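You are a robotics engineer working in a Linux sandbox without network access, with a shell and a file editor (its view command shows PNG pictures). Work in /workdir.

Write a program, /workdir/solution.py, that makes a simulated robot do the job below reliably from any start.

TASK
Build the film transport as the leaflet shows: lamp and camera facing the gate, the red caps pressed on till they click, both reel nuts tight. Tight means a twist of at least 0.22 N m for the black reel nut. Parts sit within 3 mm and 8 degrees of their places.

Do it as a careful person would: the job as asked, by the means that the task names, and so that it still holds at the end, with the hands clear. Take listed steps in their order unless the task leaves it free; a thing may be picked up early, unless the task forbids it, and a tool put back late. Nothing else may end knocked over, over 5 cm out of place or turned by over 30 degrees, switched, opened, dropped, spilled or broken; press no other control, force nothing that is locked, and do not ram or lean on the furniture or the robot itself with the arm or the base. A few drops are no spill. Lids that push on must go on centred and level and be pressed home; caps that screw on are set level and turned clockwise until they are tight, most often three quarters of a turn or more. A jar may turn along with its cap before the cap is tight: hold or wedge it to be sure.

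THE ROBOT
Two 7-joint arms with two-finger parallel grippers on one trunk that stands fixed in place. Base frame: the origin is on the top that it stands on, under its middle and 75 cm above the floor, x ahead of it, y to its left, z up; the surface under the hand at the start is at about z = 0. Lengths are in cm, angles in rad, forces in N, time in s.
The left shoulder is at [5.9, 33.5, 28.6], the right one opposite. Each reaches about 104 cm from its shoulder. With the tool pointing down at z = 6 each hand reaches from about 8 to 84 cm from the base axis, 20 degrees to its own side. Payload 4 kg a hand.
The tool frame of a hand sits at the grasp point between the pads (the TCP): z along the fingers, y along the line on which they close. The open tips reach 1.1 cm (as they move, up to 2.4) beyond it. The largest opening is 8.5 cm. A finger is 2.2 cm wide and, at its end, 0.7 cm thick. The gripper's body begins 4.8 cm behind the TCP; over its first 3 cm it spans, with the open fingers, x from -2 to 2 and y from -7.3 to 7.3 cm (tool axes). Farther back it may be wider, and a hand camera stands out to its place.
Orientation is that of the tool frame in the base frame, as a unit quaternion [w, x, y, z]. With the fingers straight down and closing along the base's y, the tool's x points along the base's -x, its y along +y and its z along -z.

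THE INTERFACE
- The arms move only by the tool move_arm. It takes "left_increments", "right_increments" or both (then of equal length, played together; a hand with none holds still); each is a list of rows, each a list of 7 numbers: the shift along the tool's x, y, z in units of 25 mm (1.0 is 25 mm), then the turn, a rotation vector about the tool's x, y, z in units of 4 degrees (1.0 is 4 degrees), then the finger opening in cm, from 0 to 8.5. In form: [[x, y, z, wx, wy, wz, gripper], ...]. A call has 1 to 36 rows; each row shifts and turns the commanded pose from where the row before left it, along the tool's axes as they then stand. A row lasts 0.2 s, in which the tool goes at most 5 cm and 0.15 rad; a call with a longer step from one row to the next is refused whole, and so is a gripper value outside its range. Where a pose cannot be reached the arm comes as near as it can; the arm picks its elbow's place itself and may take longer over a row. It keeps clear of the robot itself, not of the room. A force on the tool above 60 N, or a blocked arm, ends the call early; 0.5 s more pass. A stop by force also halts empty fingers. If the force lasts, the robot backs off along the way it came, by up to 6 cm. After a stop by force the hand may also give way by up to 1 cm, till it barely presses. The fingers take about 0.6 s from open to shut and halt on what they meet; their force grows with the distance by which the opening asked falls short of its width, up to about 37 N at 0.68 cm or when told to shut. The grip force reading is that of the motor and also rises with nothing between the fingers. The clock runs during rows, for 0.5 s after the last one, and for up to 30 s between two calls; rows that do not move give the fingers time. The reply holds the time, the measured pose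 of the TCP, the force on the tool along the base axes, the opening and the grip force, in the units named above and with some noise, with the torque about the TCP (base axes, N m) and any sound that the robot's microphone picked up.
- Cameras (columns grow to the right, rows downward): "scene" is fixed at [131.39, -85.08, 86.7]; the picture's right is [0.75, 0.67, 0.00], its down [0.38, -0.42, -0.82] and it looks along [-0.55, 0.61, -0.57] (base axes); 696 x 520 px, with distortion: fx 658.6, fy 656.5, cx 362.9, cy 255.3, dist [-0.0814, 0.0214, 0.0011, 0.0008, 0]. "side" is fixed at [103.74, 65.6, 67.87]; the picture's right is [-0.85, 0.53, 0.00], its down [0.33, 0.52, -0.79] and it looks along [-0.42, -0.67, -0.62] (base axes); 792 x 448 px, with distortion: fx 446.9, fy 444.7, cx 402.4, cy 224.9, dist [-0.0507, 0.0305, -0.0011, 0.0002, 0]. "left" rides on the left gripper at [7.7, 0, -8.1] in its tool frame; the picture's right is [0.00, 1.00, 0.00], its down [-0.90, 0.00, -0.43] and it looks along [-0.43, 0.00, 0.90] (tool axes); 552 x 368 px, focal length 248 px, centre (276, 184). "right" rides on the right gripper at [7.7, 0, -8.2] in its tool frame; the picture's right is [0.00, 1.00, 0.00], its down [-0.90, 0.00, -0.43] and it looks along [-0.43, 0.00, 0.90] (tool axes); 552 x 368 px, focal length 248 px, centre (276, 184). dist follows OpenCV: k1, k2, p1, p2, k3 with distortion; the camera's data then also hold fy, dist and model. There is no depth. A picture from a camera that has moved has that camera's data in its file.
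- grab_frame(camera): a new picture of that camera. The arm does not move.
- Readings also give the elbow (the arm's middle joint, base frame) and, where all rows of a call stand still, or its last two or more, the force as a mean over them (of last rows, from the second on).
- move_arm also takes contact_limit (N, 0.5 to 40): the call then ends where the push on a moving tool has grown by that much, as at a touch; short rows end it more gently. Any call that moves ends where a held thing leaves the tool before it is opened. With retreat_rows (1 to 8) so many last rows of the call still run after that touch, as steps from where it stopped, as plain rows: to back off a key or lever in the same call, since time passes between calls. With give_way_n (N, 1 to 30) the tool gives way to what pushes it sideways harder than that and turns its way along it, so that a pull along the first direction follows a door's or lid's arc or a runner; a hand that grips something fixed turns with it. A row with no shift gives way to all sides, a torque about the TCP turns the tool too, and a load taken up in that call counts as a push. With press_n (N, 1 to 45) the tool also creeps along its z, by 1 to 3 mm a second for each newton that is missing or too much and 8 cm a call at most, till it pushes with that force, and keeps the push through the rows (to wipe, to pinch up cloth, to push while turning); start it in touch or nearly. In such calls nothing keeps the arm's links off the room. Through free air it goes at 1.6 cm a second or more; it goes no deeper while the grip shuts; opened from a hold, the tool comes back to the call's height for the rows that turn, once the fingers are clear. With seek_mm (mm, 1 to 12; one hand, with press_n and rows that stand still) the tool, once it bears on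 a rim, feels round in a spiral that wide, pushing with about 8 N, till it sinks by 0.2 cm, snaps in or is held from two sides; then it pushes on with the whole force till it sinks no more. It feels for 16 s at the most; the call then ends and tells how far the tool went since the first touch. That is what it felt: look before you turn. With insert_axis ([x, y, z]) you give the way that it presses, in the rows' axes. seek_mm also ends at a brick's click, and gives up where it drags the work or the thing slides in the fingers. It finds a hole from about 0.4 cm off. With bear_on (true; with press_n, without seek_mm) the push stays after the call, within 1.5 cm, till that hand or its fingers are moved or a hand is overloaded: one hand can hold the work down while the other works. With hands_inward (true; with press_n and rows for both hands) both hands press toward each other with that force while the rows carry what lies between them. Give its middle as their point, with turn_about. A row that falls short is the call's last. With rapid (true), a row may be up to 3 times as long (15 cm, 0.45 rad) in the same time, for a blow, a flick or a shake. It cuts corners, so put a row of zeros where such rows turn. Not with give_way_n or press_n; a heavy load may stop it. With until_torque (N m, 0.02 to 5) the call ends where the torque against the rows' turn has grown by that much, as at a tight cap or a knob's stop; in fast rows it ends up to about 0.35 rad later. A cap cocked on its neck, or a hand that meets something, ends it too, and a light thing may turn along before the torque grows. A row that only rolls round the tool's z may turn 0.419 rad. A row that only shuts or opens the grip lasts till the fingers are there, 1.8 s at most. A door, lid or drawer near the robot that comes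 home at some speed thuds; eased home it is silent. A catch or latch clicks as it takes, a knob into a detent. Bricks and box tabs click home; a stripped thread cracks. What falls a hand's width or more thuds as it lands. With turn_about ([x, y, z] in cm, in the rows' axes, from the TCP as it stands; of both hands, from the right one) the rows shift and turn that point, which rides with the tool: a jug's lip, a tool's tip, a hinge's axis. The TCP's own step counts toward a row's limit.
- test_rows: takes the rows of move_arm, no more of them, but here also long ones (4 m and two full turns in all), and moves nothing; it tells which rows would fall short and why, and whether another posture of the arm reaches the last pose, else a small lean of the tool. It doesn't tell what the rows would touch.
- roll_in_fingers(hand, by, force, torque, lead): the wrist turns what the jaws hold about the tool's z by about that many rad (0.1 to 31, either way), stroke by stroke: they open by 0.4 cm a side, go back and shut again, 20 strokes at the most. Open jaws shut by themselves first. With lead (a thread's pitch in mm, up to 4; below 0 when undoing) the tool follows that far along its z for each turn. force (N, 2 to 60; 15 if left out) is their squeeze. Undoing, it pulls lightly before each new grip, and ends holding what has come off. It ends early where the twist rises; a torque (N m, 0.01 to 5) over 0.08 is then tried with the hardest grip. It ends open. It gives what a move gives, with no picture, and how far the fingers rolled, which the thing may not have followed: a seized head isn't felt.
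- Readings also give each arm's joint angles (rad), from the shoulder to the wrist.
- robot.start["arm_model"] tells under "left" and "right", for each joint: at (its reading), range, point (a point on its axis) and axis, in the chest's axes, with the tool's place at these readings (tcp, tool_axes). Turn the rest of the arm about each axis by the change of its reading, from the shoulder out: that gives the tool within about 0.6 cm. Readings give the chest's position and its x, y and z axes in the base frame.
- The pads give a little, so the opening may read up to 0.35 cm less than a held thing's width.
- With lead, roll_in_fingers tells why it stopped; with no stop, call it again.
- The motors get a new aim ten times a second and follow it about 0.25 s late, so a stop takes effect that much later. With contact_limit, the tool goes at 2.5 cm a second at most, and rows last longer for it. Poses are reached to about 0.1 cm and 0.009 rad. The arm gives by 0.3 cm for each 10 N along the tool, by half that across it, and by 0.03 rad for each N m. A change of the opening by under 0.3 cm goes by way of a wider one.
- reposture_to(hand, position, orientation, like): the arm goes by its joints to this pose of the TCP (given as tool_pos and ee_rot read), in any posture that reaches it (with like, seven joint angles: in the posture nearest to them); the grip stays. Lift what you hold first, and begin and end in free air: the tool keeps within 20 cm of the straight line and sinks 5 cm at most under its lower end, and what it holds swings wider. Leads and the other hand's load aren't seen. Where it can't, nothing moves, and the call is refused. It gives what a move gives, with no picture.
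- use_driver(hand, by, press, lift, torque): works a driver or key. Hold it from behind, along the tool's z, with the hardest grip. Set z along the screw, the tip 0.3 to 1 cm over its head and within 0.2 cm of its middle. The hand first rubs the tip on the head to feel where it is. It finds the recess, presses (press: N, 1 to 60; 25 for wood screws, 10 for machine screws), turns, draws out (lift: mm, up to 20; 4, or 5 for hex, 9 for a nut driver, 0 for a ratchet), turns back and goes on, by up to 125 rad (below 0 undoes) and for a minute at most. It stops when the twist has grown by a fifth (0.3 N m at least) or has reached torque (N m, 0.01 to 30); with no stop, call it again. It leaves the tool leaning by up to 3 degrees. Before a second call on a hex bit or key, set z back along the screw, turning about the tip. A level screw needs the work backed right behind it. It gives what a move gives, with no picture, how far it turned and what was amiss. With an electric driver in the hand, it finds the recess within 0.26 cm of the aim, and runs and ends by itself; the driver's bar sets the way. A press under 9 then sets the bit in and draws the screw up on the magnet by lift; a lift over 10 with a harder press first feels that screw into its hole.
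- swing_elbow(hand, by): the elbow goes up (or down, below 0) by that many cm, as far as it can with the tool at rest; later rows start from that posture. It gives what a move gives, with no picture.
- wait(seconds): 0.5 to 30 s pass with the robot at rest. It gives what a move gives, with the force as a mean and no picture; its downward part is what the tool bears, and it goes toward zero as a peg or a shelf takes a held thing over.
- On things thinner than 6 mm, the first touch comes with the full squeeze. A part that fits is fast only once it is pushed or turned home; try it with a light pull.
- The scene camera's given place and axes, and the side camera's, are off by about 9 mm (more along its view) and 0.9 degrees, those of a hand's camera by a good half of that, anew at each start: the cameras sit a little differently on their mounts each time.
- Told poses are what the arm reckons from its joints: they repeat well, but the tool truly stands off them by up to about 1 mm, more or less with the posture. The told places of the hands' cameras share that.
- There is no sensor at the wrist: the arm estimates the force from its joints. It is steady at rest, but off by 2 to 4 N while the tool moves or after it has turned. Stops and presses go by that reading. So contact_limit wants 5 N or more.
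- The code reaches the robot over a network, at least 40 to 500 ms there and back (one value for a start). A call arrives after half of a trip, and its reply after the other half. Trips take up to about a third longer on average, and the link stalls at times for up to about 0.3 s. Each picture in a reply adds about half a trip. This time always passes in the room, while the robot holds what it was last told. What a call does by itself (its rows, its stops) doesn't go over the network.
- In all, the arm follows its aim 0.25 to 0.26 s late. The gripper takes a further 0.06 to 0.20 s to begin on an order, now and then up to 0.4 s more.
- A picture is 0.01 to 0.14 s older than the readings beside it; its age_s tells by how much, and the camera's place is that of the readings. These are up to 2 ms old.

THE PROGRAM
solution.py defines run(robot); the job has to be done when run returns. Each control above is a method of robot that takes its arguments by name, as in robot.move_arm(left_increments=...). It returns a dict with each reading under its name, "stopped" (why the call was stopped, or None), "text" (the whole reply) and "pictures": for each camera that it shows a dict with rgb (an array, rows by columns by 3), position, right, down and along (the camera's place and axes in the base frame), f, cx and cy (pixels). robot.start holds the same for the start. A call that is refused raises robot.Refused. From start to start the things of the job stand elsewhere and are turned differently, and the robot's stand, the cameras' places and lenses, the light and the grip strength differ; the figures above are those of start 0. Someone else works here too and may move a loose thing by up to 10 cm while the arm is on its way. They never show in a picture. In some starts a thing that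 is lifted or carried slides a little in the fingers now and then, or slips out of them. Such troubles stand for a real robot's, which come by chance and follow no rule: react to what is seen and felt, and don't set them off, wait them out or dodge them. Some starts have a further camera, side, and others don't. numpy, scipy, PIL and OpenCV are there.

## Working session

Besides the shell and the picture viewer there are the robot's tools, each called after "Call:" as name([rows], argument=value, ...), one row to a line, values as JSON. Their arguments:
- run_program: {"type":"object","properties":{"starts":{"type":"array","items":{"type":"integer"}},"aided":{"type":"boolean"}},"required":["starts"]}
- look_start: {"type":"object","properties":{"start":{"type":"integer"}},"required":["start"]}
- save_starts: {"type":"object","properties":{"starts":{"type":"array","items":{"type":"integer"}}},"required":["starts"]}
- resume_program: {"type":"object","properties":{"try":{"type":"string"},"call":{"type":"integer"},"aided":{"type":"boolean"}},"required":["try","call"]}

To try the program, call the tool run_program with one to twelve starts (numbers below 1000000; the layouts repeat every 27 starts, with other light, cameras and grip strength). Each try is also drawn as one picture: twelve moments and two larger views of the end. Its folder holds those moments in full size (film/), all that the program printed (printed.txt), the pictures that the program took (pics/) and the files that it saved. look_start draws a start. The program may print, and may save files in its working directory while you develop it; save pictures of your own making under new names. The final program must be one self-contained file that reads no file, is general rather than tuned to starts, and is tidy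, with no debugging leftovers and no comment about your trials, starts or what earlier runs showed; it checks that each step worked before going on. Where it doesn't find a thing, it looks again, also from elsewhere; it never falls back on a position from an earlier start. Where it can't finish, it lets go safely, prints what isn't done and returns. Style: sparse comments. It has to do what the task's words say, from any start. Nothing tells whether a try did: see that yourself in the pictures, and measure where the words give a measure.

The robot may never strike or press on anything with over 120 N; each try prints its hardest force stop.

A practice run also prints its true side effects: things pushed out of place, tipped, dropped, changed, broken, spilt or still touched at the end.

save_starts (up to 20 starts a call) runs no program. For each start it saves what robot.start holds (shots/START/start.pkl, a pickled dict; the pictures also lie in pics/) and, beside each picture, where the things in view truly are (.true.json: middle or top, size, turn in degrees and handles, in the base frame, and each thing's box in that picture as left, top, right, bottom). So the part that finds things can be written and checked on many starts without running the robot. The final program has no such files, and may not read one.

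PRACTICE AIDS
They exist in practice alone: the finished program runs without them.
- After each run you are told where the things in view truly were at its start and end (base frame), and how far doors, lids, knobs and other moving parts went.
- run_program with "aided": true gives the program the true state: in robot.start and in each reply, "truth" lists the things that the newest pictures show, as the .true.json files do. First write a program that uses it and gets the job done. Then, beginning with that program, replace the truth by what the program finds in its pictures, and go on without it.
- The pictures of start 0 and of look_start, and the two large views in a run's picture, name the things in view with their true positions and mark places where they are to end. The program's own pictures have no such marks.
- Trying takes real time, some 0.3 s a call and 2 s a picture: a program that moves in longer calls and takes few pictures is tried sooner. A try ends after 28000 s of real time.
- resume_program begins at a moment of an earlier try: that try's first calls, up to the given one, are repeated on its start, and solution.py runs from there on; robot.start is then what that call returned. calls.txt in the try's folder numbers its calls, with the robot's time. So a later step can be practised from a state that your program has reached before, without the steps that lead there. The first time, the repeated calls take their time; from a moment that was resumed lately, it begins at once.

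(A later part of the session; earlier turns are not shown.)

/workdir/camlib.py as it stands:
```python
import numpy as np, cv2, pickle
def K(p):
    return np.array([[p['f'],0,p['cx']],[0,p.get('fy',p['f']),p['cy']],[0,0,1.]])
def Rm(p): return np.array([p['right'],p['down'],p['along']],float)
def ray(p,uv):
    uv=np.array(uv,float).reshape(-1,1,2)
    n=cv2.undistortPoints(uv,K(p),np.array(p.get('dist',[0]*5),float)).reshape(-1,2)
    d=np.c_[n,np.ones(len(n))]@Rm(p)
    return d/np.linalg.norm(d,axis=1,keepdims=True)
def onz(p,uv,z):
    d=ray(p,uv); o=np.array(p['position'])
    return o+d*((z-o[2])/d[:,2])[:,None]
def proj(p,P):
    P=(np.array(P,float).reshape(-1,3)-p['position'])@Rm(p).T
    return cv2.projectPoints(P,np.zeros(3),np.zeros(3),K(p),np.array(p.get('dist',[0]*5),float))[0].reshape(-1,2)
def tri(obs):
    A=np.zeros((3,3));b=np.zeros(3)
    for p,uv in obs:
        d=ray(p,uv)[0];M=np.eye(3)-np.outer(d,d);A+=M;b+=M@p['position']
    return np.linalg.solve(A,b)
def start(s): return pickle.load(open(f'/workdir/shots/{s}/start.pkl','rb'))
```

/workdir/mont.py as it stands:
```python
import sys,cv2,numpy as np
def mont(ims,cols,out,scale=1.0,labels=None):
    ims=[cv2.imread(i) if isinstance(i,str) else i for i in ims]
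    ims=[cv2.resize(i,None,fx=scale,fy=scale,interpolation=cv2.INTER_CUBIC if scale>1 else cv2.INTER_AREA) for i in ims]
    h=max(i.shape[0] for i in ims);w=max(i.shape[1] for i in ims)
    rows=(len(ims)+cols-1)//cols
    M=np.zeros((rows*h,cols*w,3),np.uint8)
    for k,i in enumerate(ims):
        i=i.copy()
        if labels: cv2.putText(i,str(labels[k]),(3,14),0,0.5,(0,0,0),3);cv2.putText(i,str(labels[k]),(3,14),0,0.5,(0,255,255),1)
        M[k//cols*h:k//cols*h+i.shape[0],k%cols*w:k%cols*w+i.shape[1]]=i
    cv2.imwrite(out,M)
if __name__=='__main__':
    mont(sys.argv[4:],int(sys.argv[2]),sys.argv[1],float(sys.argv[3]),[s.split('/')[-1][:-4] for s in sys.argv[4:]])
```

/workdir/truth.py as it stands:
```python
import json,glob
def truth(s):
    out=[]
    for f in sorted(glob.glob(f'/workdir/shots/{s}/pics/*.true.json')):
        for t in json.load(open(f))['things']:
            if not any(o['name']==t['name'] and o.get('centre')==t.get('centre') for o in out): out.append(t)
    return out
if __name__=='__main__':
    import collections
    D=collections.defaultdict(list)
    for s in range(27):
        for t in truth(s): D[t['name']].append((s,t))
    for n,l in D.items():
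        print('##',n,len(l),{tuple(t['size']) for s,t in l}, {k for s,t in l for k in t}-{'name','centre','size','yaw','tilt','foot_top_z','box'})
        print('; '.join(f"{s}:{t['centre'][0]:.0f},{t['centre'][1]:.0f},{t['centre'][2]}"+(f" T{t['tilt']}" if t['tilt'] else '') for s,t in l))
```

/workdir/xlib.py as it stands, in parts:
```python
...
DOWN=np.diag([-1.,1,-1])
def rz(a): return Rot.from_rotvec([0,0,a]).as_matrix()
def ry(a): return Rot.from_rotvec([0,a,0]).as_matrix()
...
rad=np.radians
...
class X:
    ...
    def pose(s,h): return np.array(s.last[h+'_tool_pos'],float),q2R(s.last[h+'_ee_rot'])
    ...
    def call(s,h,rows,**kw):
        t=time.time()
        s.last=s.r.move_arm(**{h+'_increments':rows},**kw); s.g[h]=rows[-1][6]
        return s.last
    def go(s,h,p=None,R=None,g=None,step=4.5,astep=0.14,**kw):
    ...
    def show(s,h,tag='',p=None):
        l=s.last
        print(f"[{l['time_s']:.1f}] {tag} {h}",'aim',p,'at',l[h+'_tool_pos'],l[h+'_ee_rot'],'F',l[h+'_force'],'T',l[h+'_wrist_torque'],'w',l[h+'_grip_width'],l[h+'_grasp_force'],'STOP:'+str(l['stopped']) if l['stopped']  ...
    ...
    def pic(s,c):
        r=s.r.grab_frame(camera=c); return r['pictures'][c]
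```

View /workdir/v/a.png

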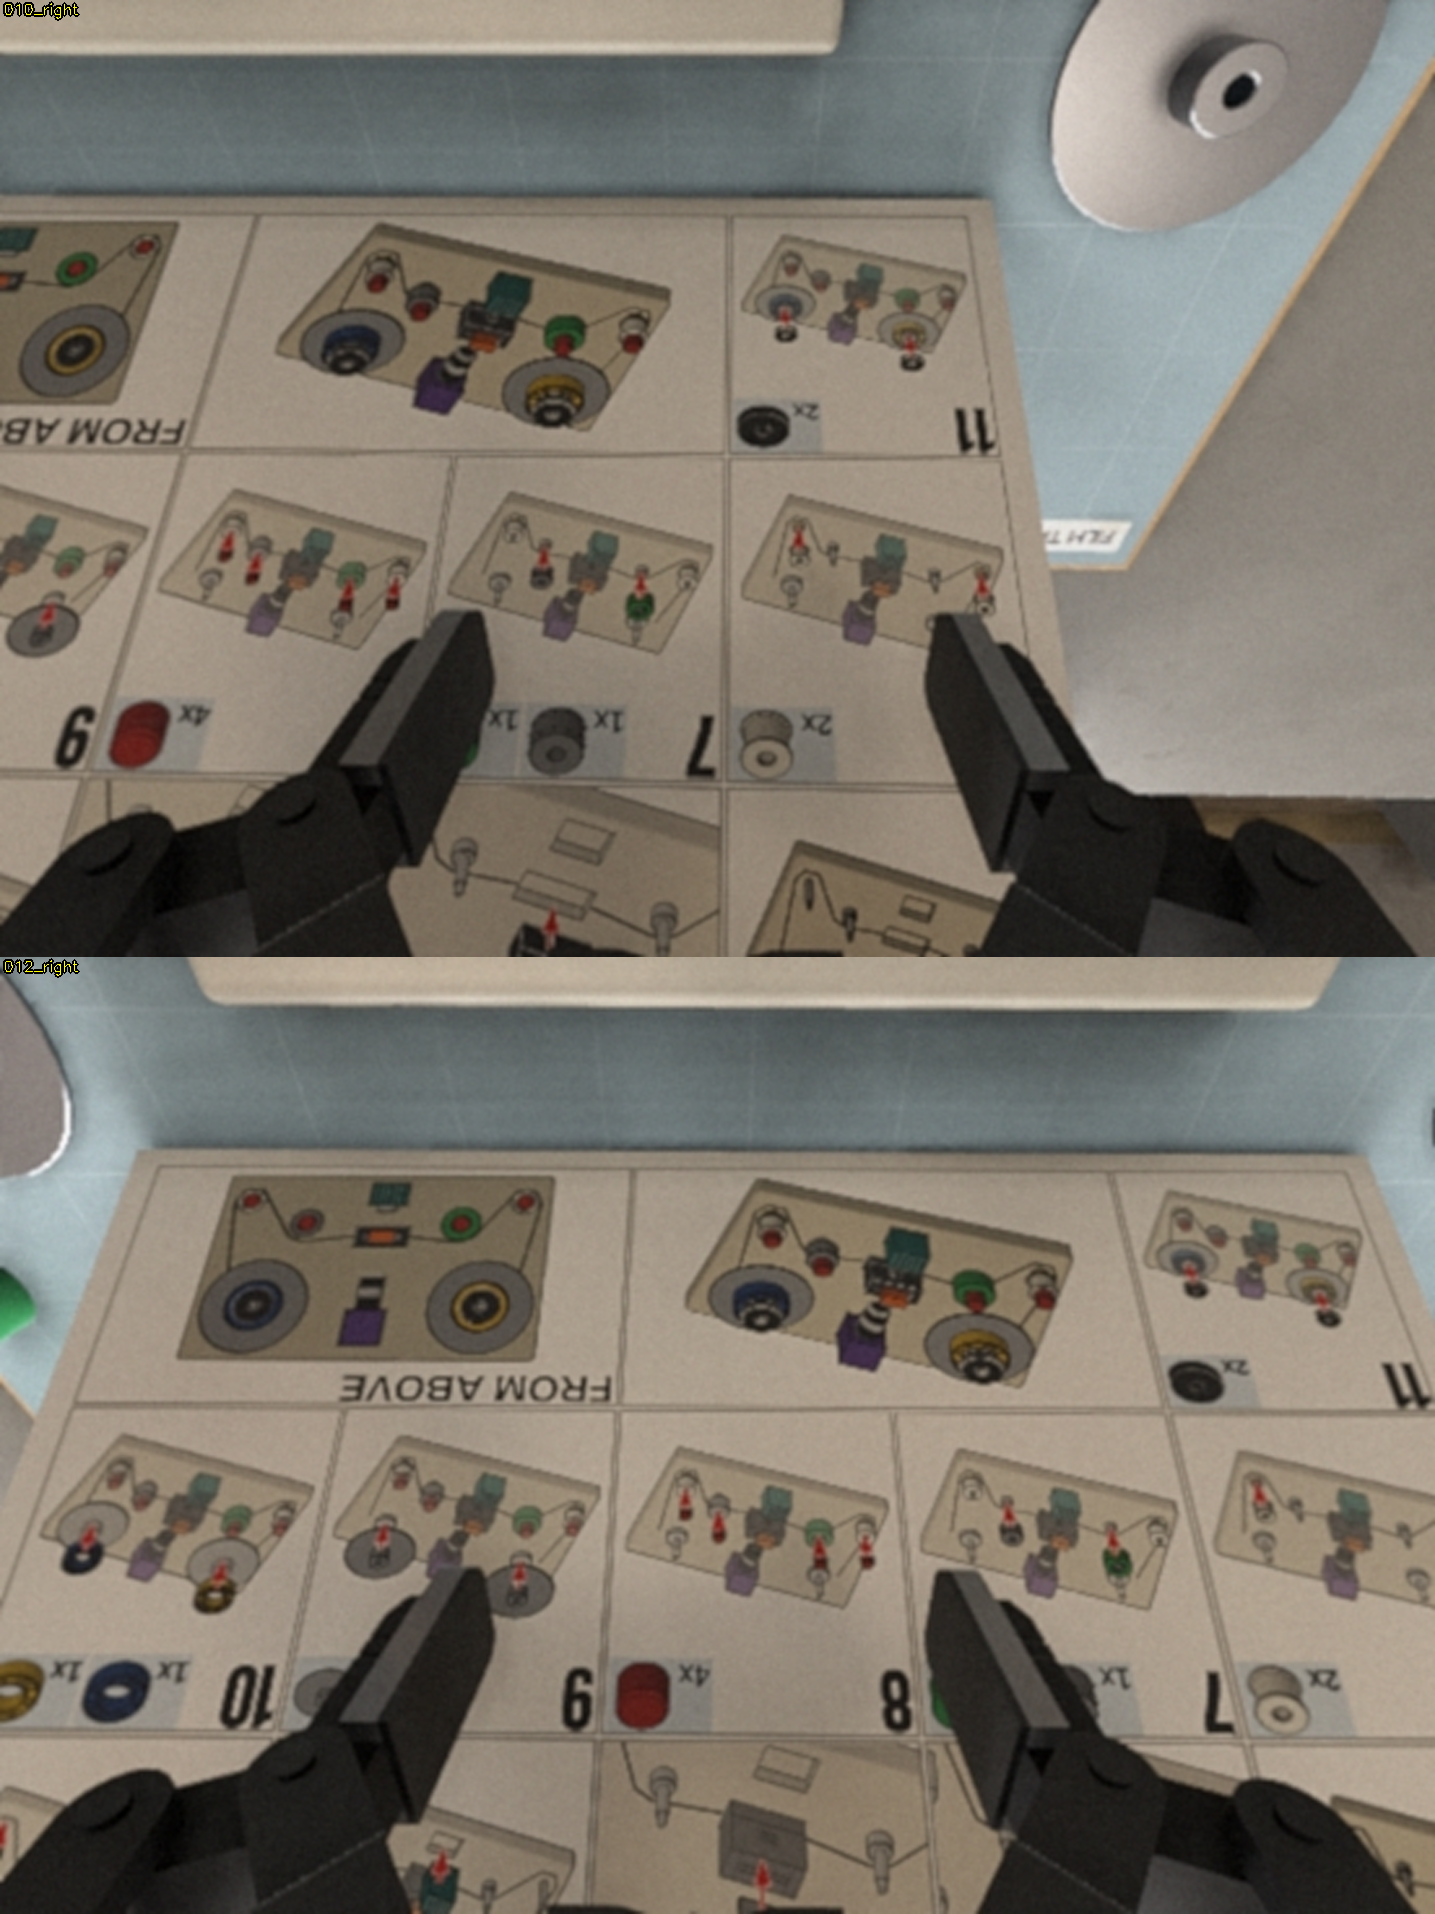

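View /workdir/v/b.png

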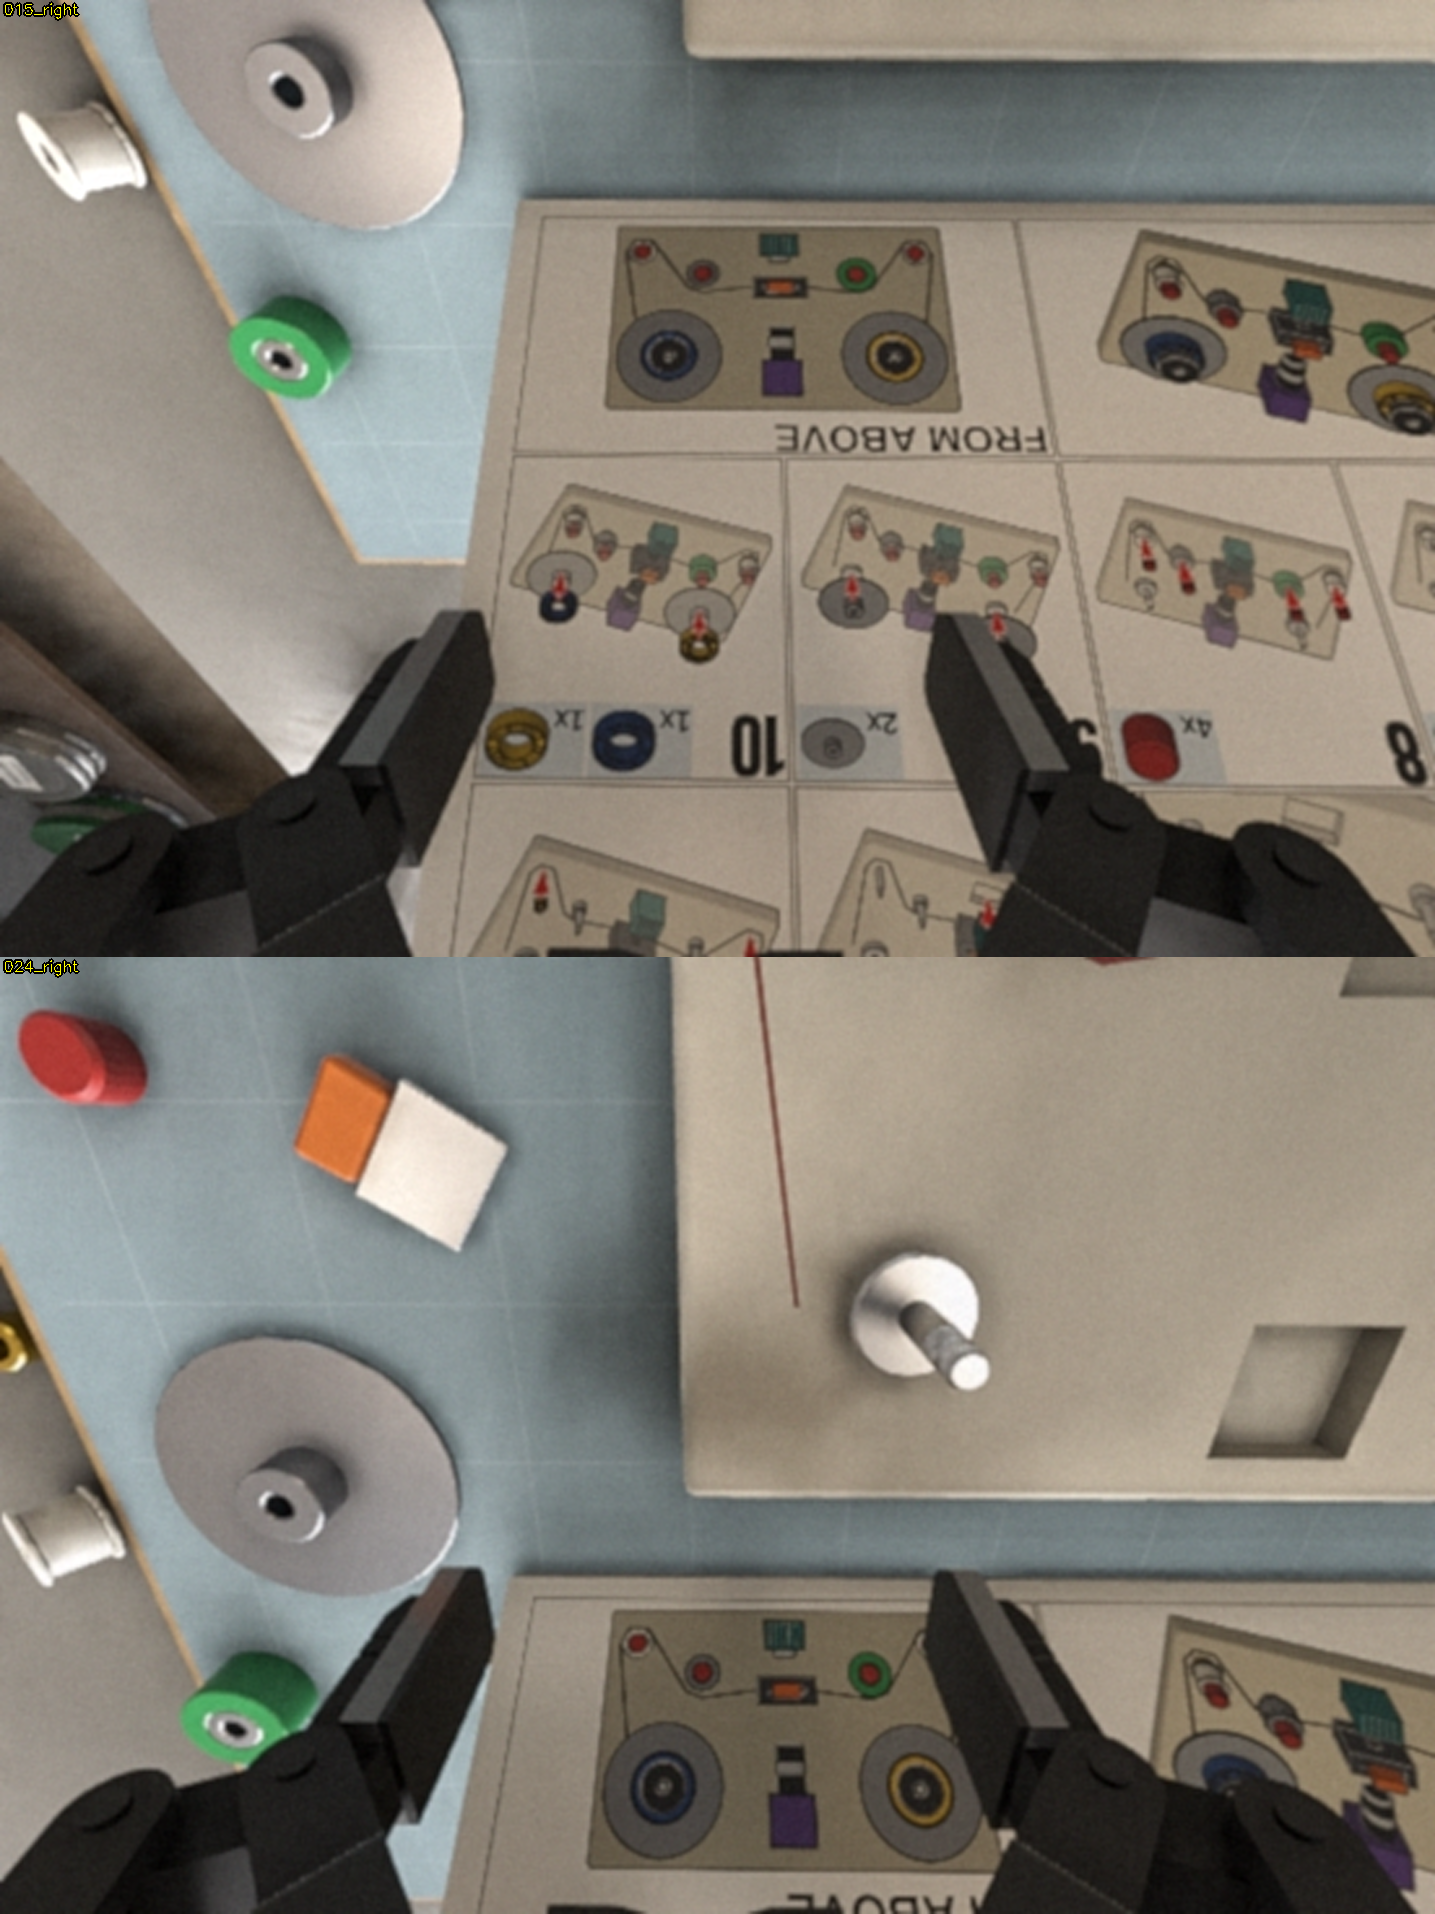

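```bash
cd /workdir && P=runs/004_start0/pics; python3 - <<'EOF'
import cv2
im=cv2.imread('/workdir/runs/004_start0/pics/008_right.png')[::-1,::-1]
cv2.imwrite('/workdir/v/a.png',cv2.resize(im[0:230,60:500],None,fx=3.2,fy=3.2,interpolation=cv2.INTER_CUBIC))
EOF
python3 mont.py v/b.png 2 1.7 $P/031_right.png $P/034_right.png $P/036_right.png $P/038_right.png
```

```text
(no output)
```

View /workdir/v/a.png

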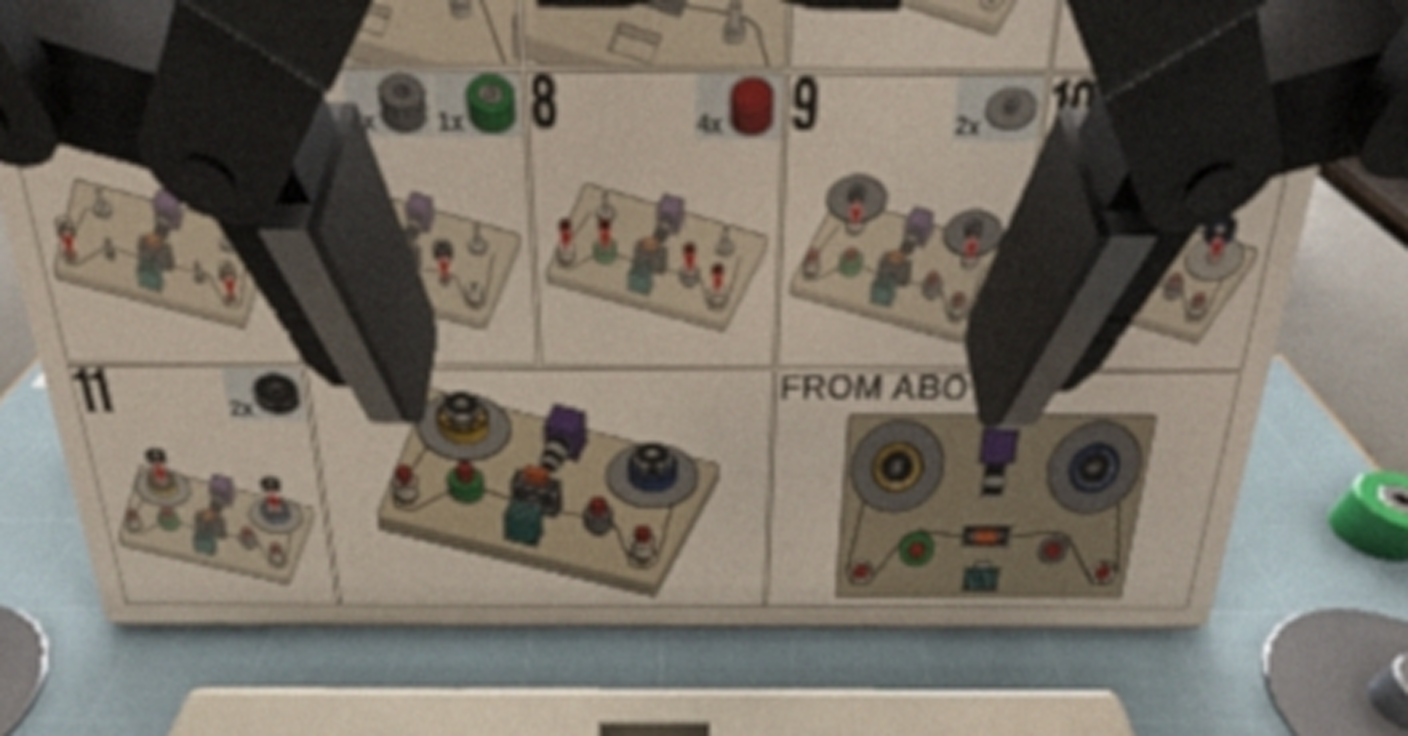

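View /workdir/v/b.png

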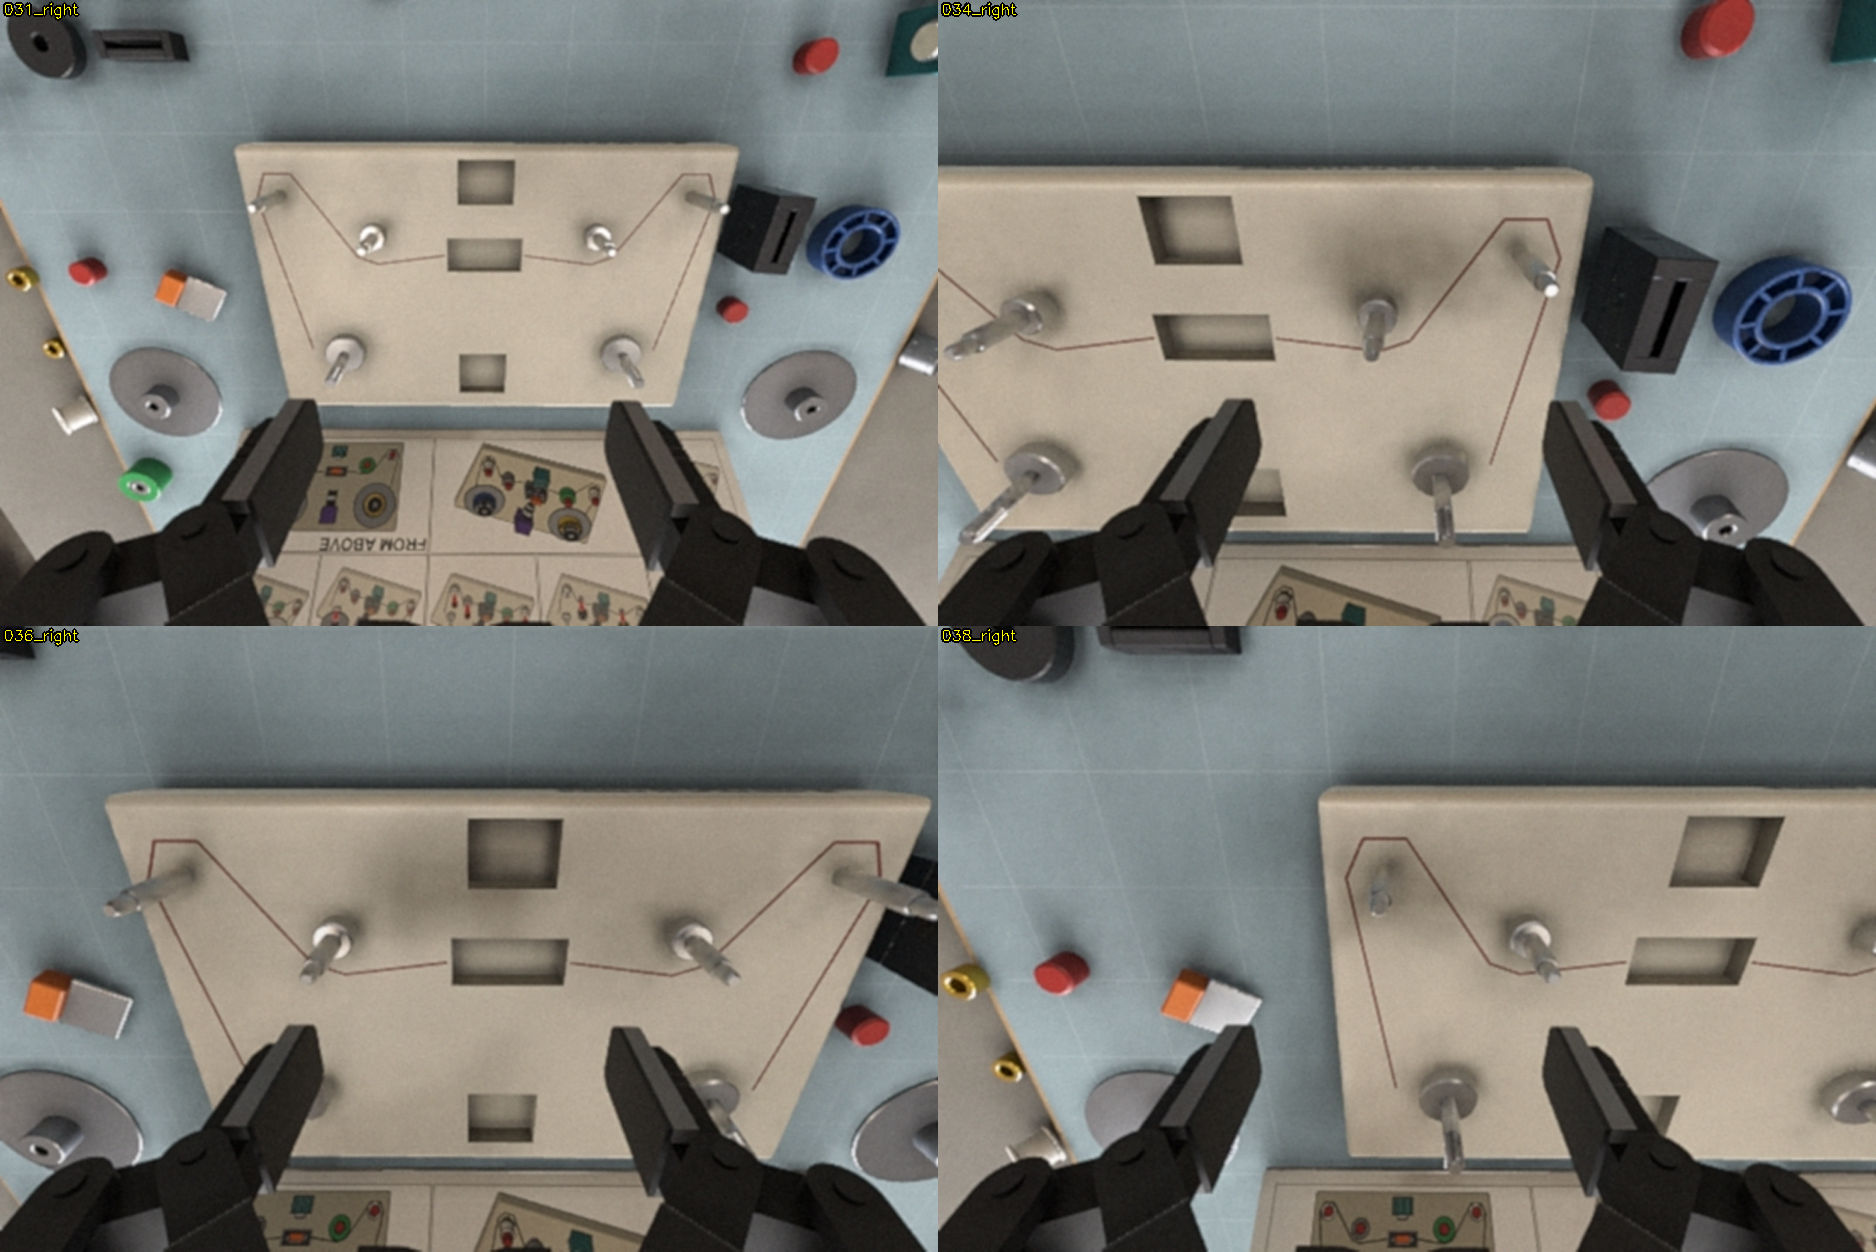

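```bash
cd /workdir && python3 - <<'EOF'
from camlib import *
from mont import mont
def top(p,z=1.1,s=5):
    xs=np.arange(20,88,1/s); ys=np.arange(-56,56,1/s)
    X,Y=np.meshgrid(xs,ys,indexing='ij')
    uv=proj(p,np.c_[X.ravel(),Y.ravel(),np.full(X.size,z)]).reshape(*X.shape,2).astype(np.float32)
    return cv2.remap(p['rgb'][...,::-1],uv[...,0],uv[...,1],cv2.INTER_LINEAR)
ims=[top(start(s)['pictures']['scene'],s=4.3) for s in range(28)]
mont(ims[:16],4,'v/a.png',1,list(range(16)));mont(ims[16:],4,'v/b.png',1,list(range(16,28)))
EOF
```

```text
(no output)
```

View /workdir/v/a.png

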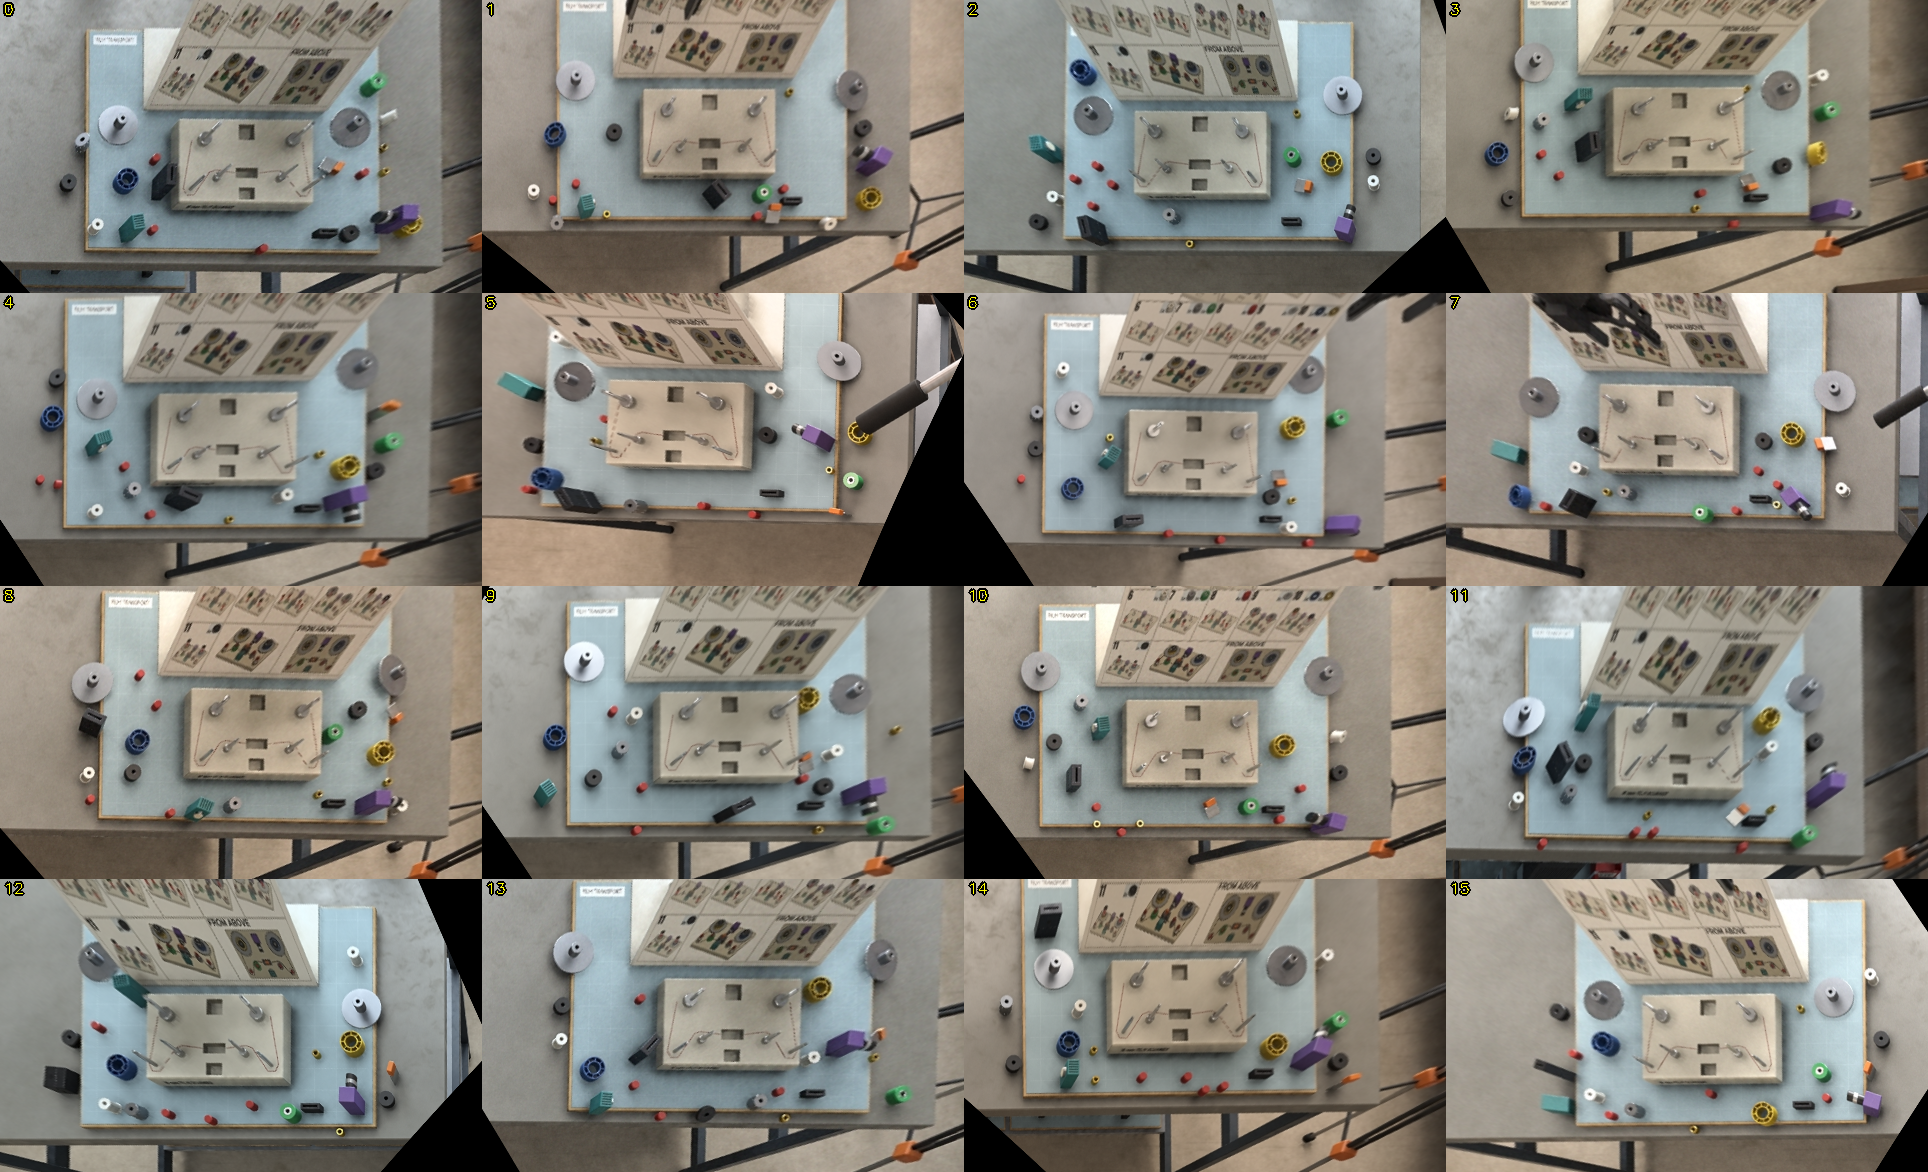

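View /workdir/v/b.png

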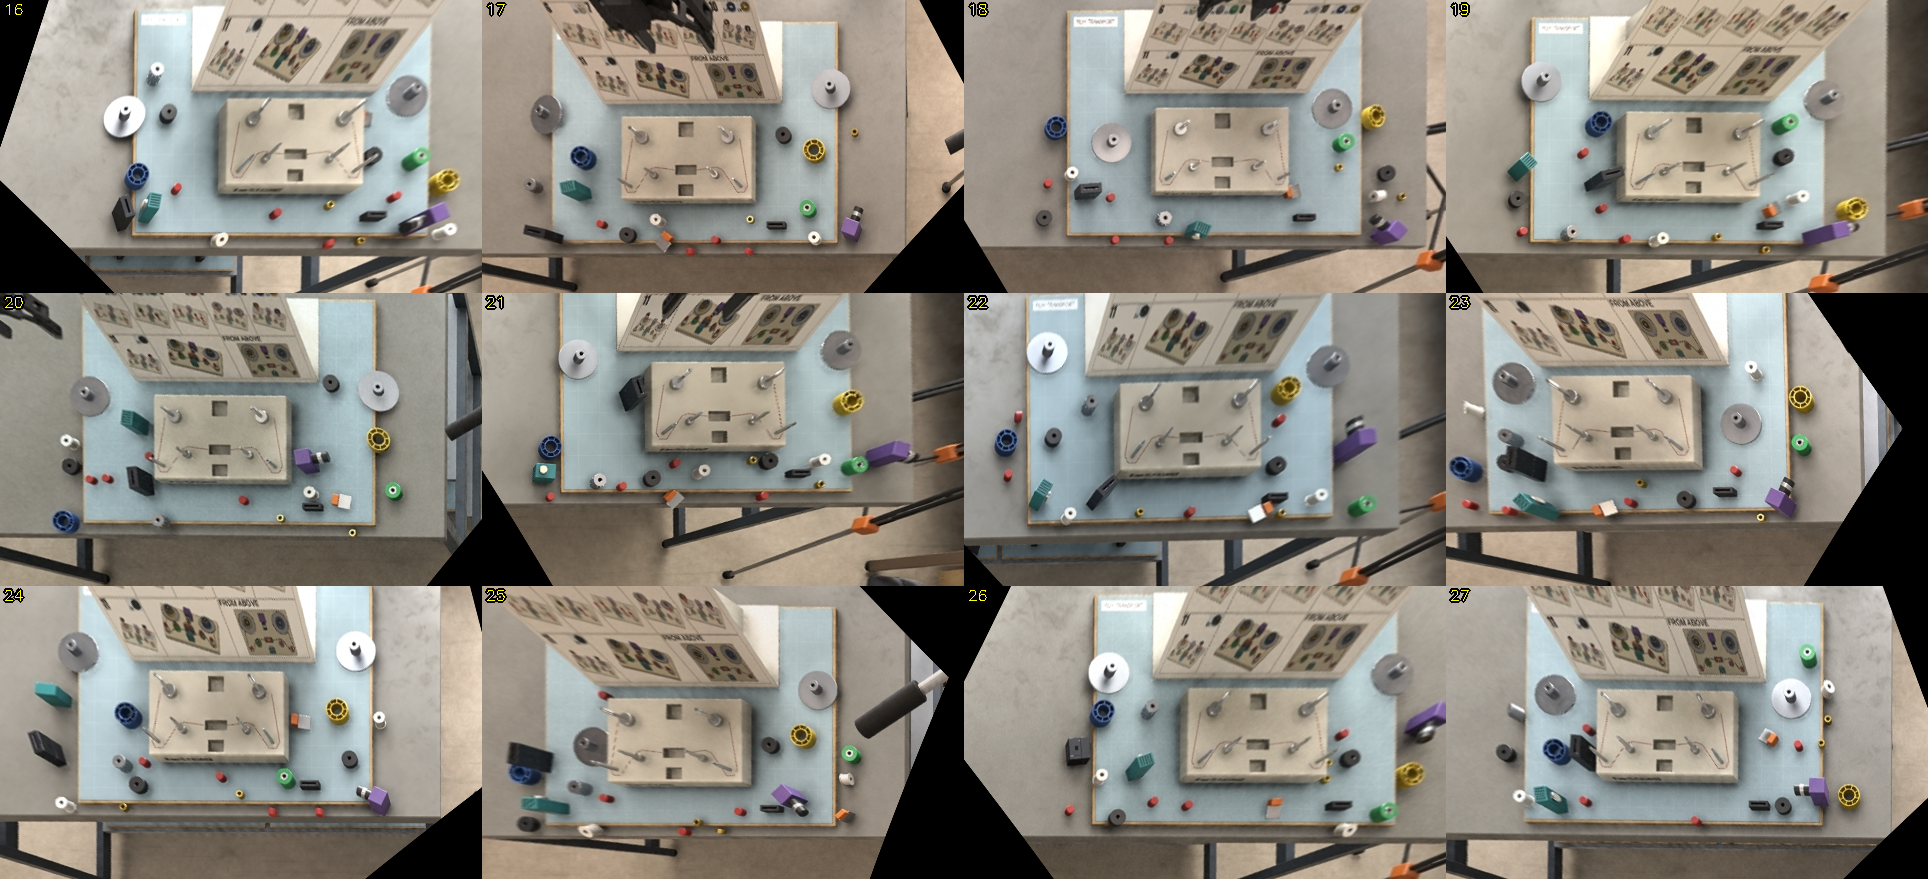

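```bash
cd /workdir && python3 - <<'EOF'
from truth import truth
import numpy as np
for s in range(13):
    a={ (t['name'],tuple(t['centre']),t['tilt']) for t in truth(s)}; b={(t['name'],tuple(t['centre']),t['tilt']) for t in truth(s+27)}
    print(s,len(a&b),a-b,b-a)
EOF
python3 -c "import torch" ; python3 -c "import mujoco"; python3 -c "import numba"; python3 -c "import cv2,scipy,numpy;print(cv2.__version__,scipy.__version__,numpy.__version__)"; python3 -c "import matplotlib"
cat > e2.py <<'EOF'
SH={'left':np.array([5.9,33.5,28.6]),'right':np.array([5.9,-33.5,28.6])}
def lean(h,p,yaw,t0=0):
    p=np.array(p,float); d=p-SH[h]; d[2]=0; d/=np.linalg.norm(d); ax=np.cross(d,[0,0,1])
    for t in range(t0,60):
        R=Rot.from_rotvec(ax*rad(t)).as_matrix()@rz(rad(yaw))@DOWN
        if np.linalg.norm(p-30.9*R[:,2]-SH[h])<68.5: return R
def run(robot):
    x=X(robot); T0=time.time(); print(os.getcwd(), time.strftime('%X'))
    D={'truth':robot.start['truth'],'pics':[],'start':robot.start}
    def snap(h,tag):
        t=time.time(); p=x.pic(h); D['pics'].append((h,tag,p,{k:v for k,v in x.last.items() if k.startswith(h)})); return p
    for h,s in(('left',1),('right',-1)):
        x.go(h,[50,s*32,33]); x.go(h,None,rz(rad(-90))@DOWN); x.go(h,[48,s*36,24],rz(rad(-179))@DOWN)
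    for h,s in(('right',-1),('left',1)):
        for px,py in((36,42),(36,30),(50,26),(50,42),(64,40),(64,24),(66,6)):
            P=[px,s*py,20 if px>40 else 24]
            x.go(h,P,ry(rad(-22))@rz(rad(180))@DOWN); snap(h,'survey')
        for P,yaw in(([56,s*2,17],-180),([56,s*2,15],-265),([58,s*6,12],-180),([56,s*2,15],-95),([56,s*2,16],-20),([54,s*12,20],-130)):
            x.go(h,P,lean(h,P,yaw)); snap(h,'cal')
        for t in sorted(D['truth'],key=lambda t:-t['centre'][0]):
            c=np.array(t['centre'])
            if c[1]*s<=0: continue
            for yaw,dz in((-130,5),(-230,8)):
                P=[c[0],c[1],t['foot_top_z'][1]+dz]
                if yaw==-130:
                    p0,_=x.pose(h); x.go(h,[p0[0],p0[1],15]); x.go(h,[c[0],c[1],15],lean(h,[c[0],c[1],15],yaw))
                x.go(h,P,lean(h,P,yaw)); snap(h,t['name'])
        p0,_=x.pose(h); x.go(h,[p0[0],p0[1],15])
        x.go(h,[48,s*36,24],rz(rad(-179))@DOWN)
    print('real',time.time()-T0,'sim',x.last['time_s'])
    h='right'; R=rz(rad(180))@DOWN
    x.go(h,[53,-22.5,12],rz(rad(-180))@DOWN)
    x.go(h,[58,-3,10],R)
    for g in (8.5,6,4,2,0):
        x.go(h,[58,-3,6.5],R,g=g); x.call(h,[[0]*6+[g]]*3); snap(h,'grip%g'%g)
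        r=x.go(h,[58,-3,3.5],R,step=0.15,contact_limit=6); print(r['stopped'])
        x.call(h,[[0]*6+[g]]*3); x.show(h,'still')
        x.call(h,[[0,0,0.04,0,0,0,g]]+[[0]*6+[g]]*3); x.show(h,'+1mm')
        x.call(h,[[0,0,0.04,0,0,0,g]]+[[0]*6+[g]]*3); x.show(h,'+1mm')
        x.go(h,[58,-3,6.5],R)
    x.go(h,[58,-3,9],R)
    for k in range(3): x.call(h,[[0]*7]); x.show(h,'zero')
    for k in range(5): x.call(h,[[0.01,0,0,0,0,0,0]]); x.show(h,'+.25mm x')
    for k in range(5): x.call(h,[[-0.01,0,0,0,0,0,0]]); x.show(h,'-.25mm x')
    for k in range(5): x.go(h,[58,-3,9],R)
    print('real',time.time()-T0,'sim',x.last['time_s'])
    pickle.dump(D,open('data.pkl','wb'))
EOF
cat xlib.py e2.py > solution.py
```

```text
0 14 {('scanner camera', (69.5, 29.2, 3.5), 0), ('pressure plate', (55.8, 18.8, 1.6), 80)} {('pressure plate', (55.9, 18.8, 1.6), 80), ('scanner camera', (69.5, 29.1, 3.5), 0)}
1 16 set() set()
2 16 set() set()
3 16 set() set()
4 16 set() set()
5 16 set() set()
6 16 set() set()
7 16 set() set()
8 16 set() set()
9 16 set() set()
10 16 set() set()
11 16 set() set()
12 16 set() set()
4.12.0 1.16.1 2.3.5
Traceback (most recent call last):
  File "<string>", line 1, in <module>
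    import torch
ModuleNotFoundError: No module named 'torch'
Traceback (most recent call last):
  File "<string>", line 1, in <module>
    import numba
ModuleNotFoundError: No module named 'numba'
Traceback (most recent call last):
  File "<string>", line 1, in <module>
    import matplotlib
ModuleNotFoundError: No module named 'matplotlib'
```

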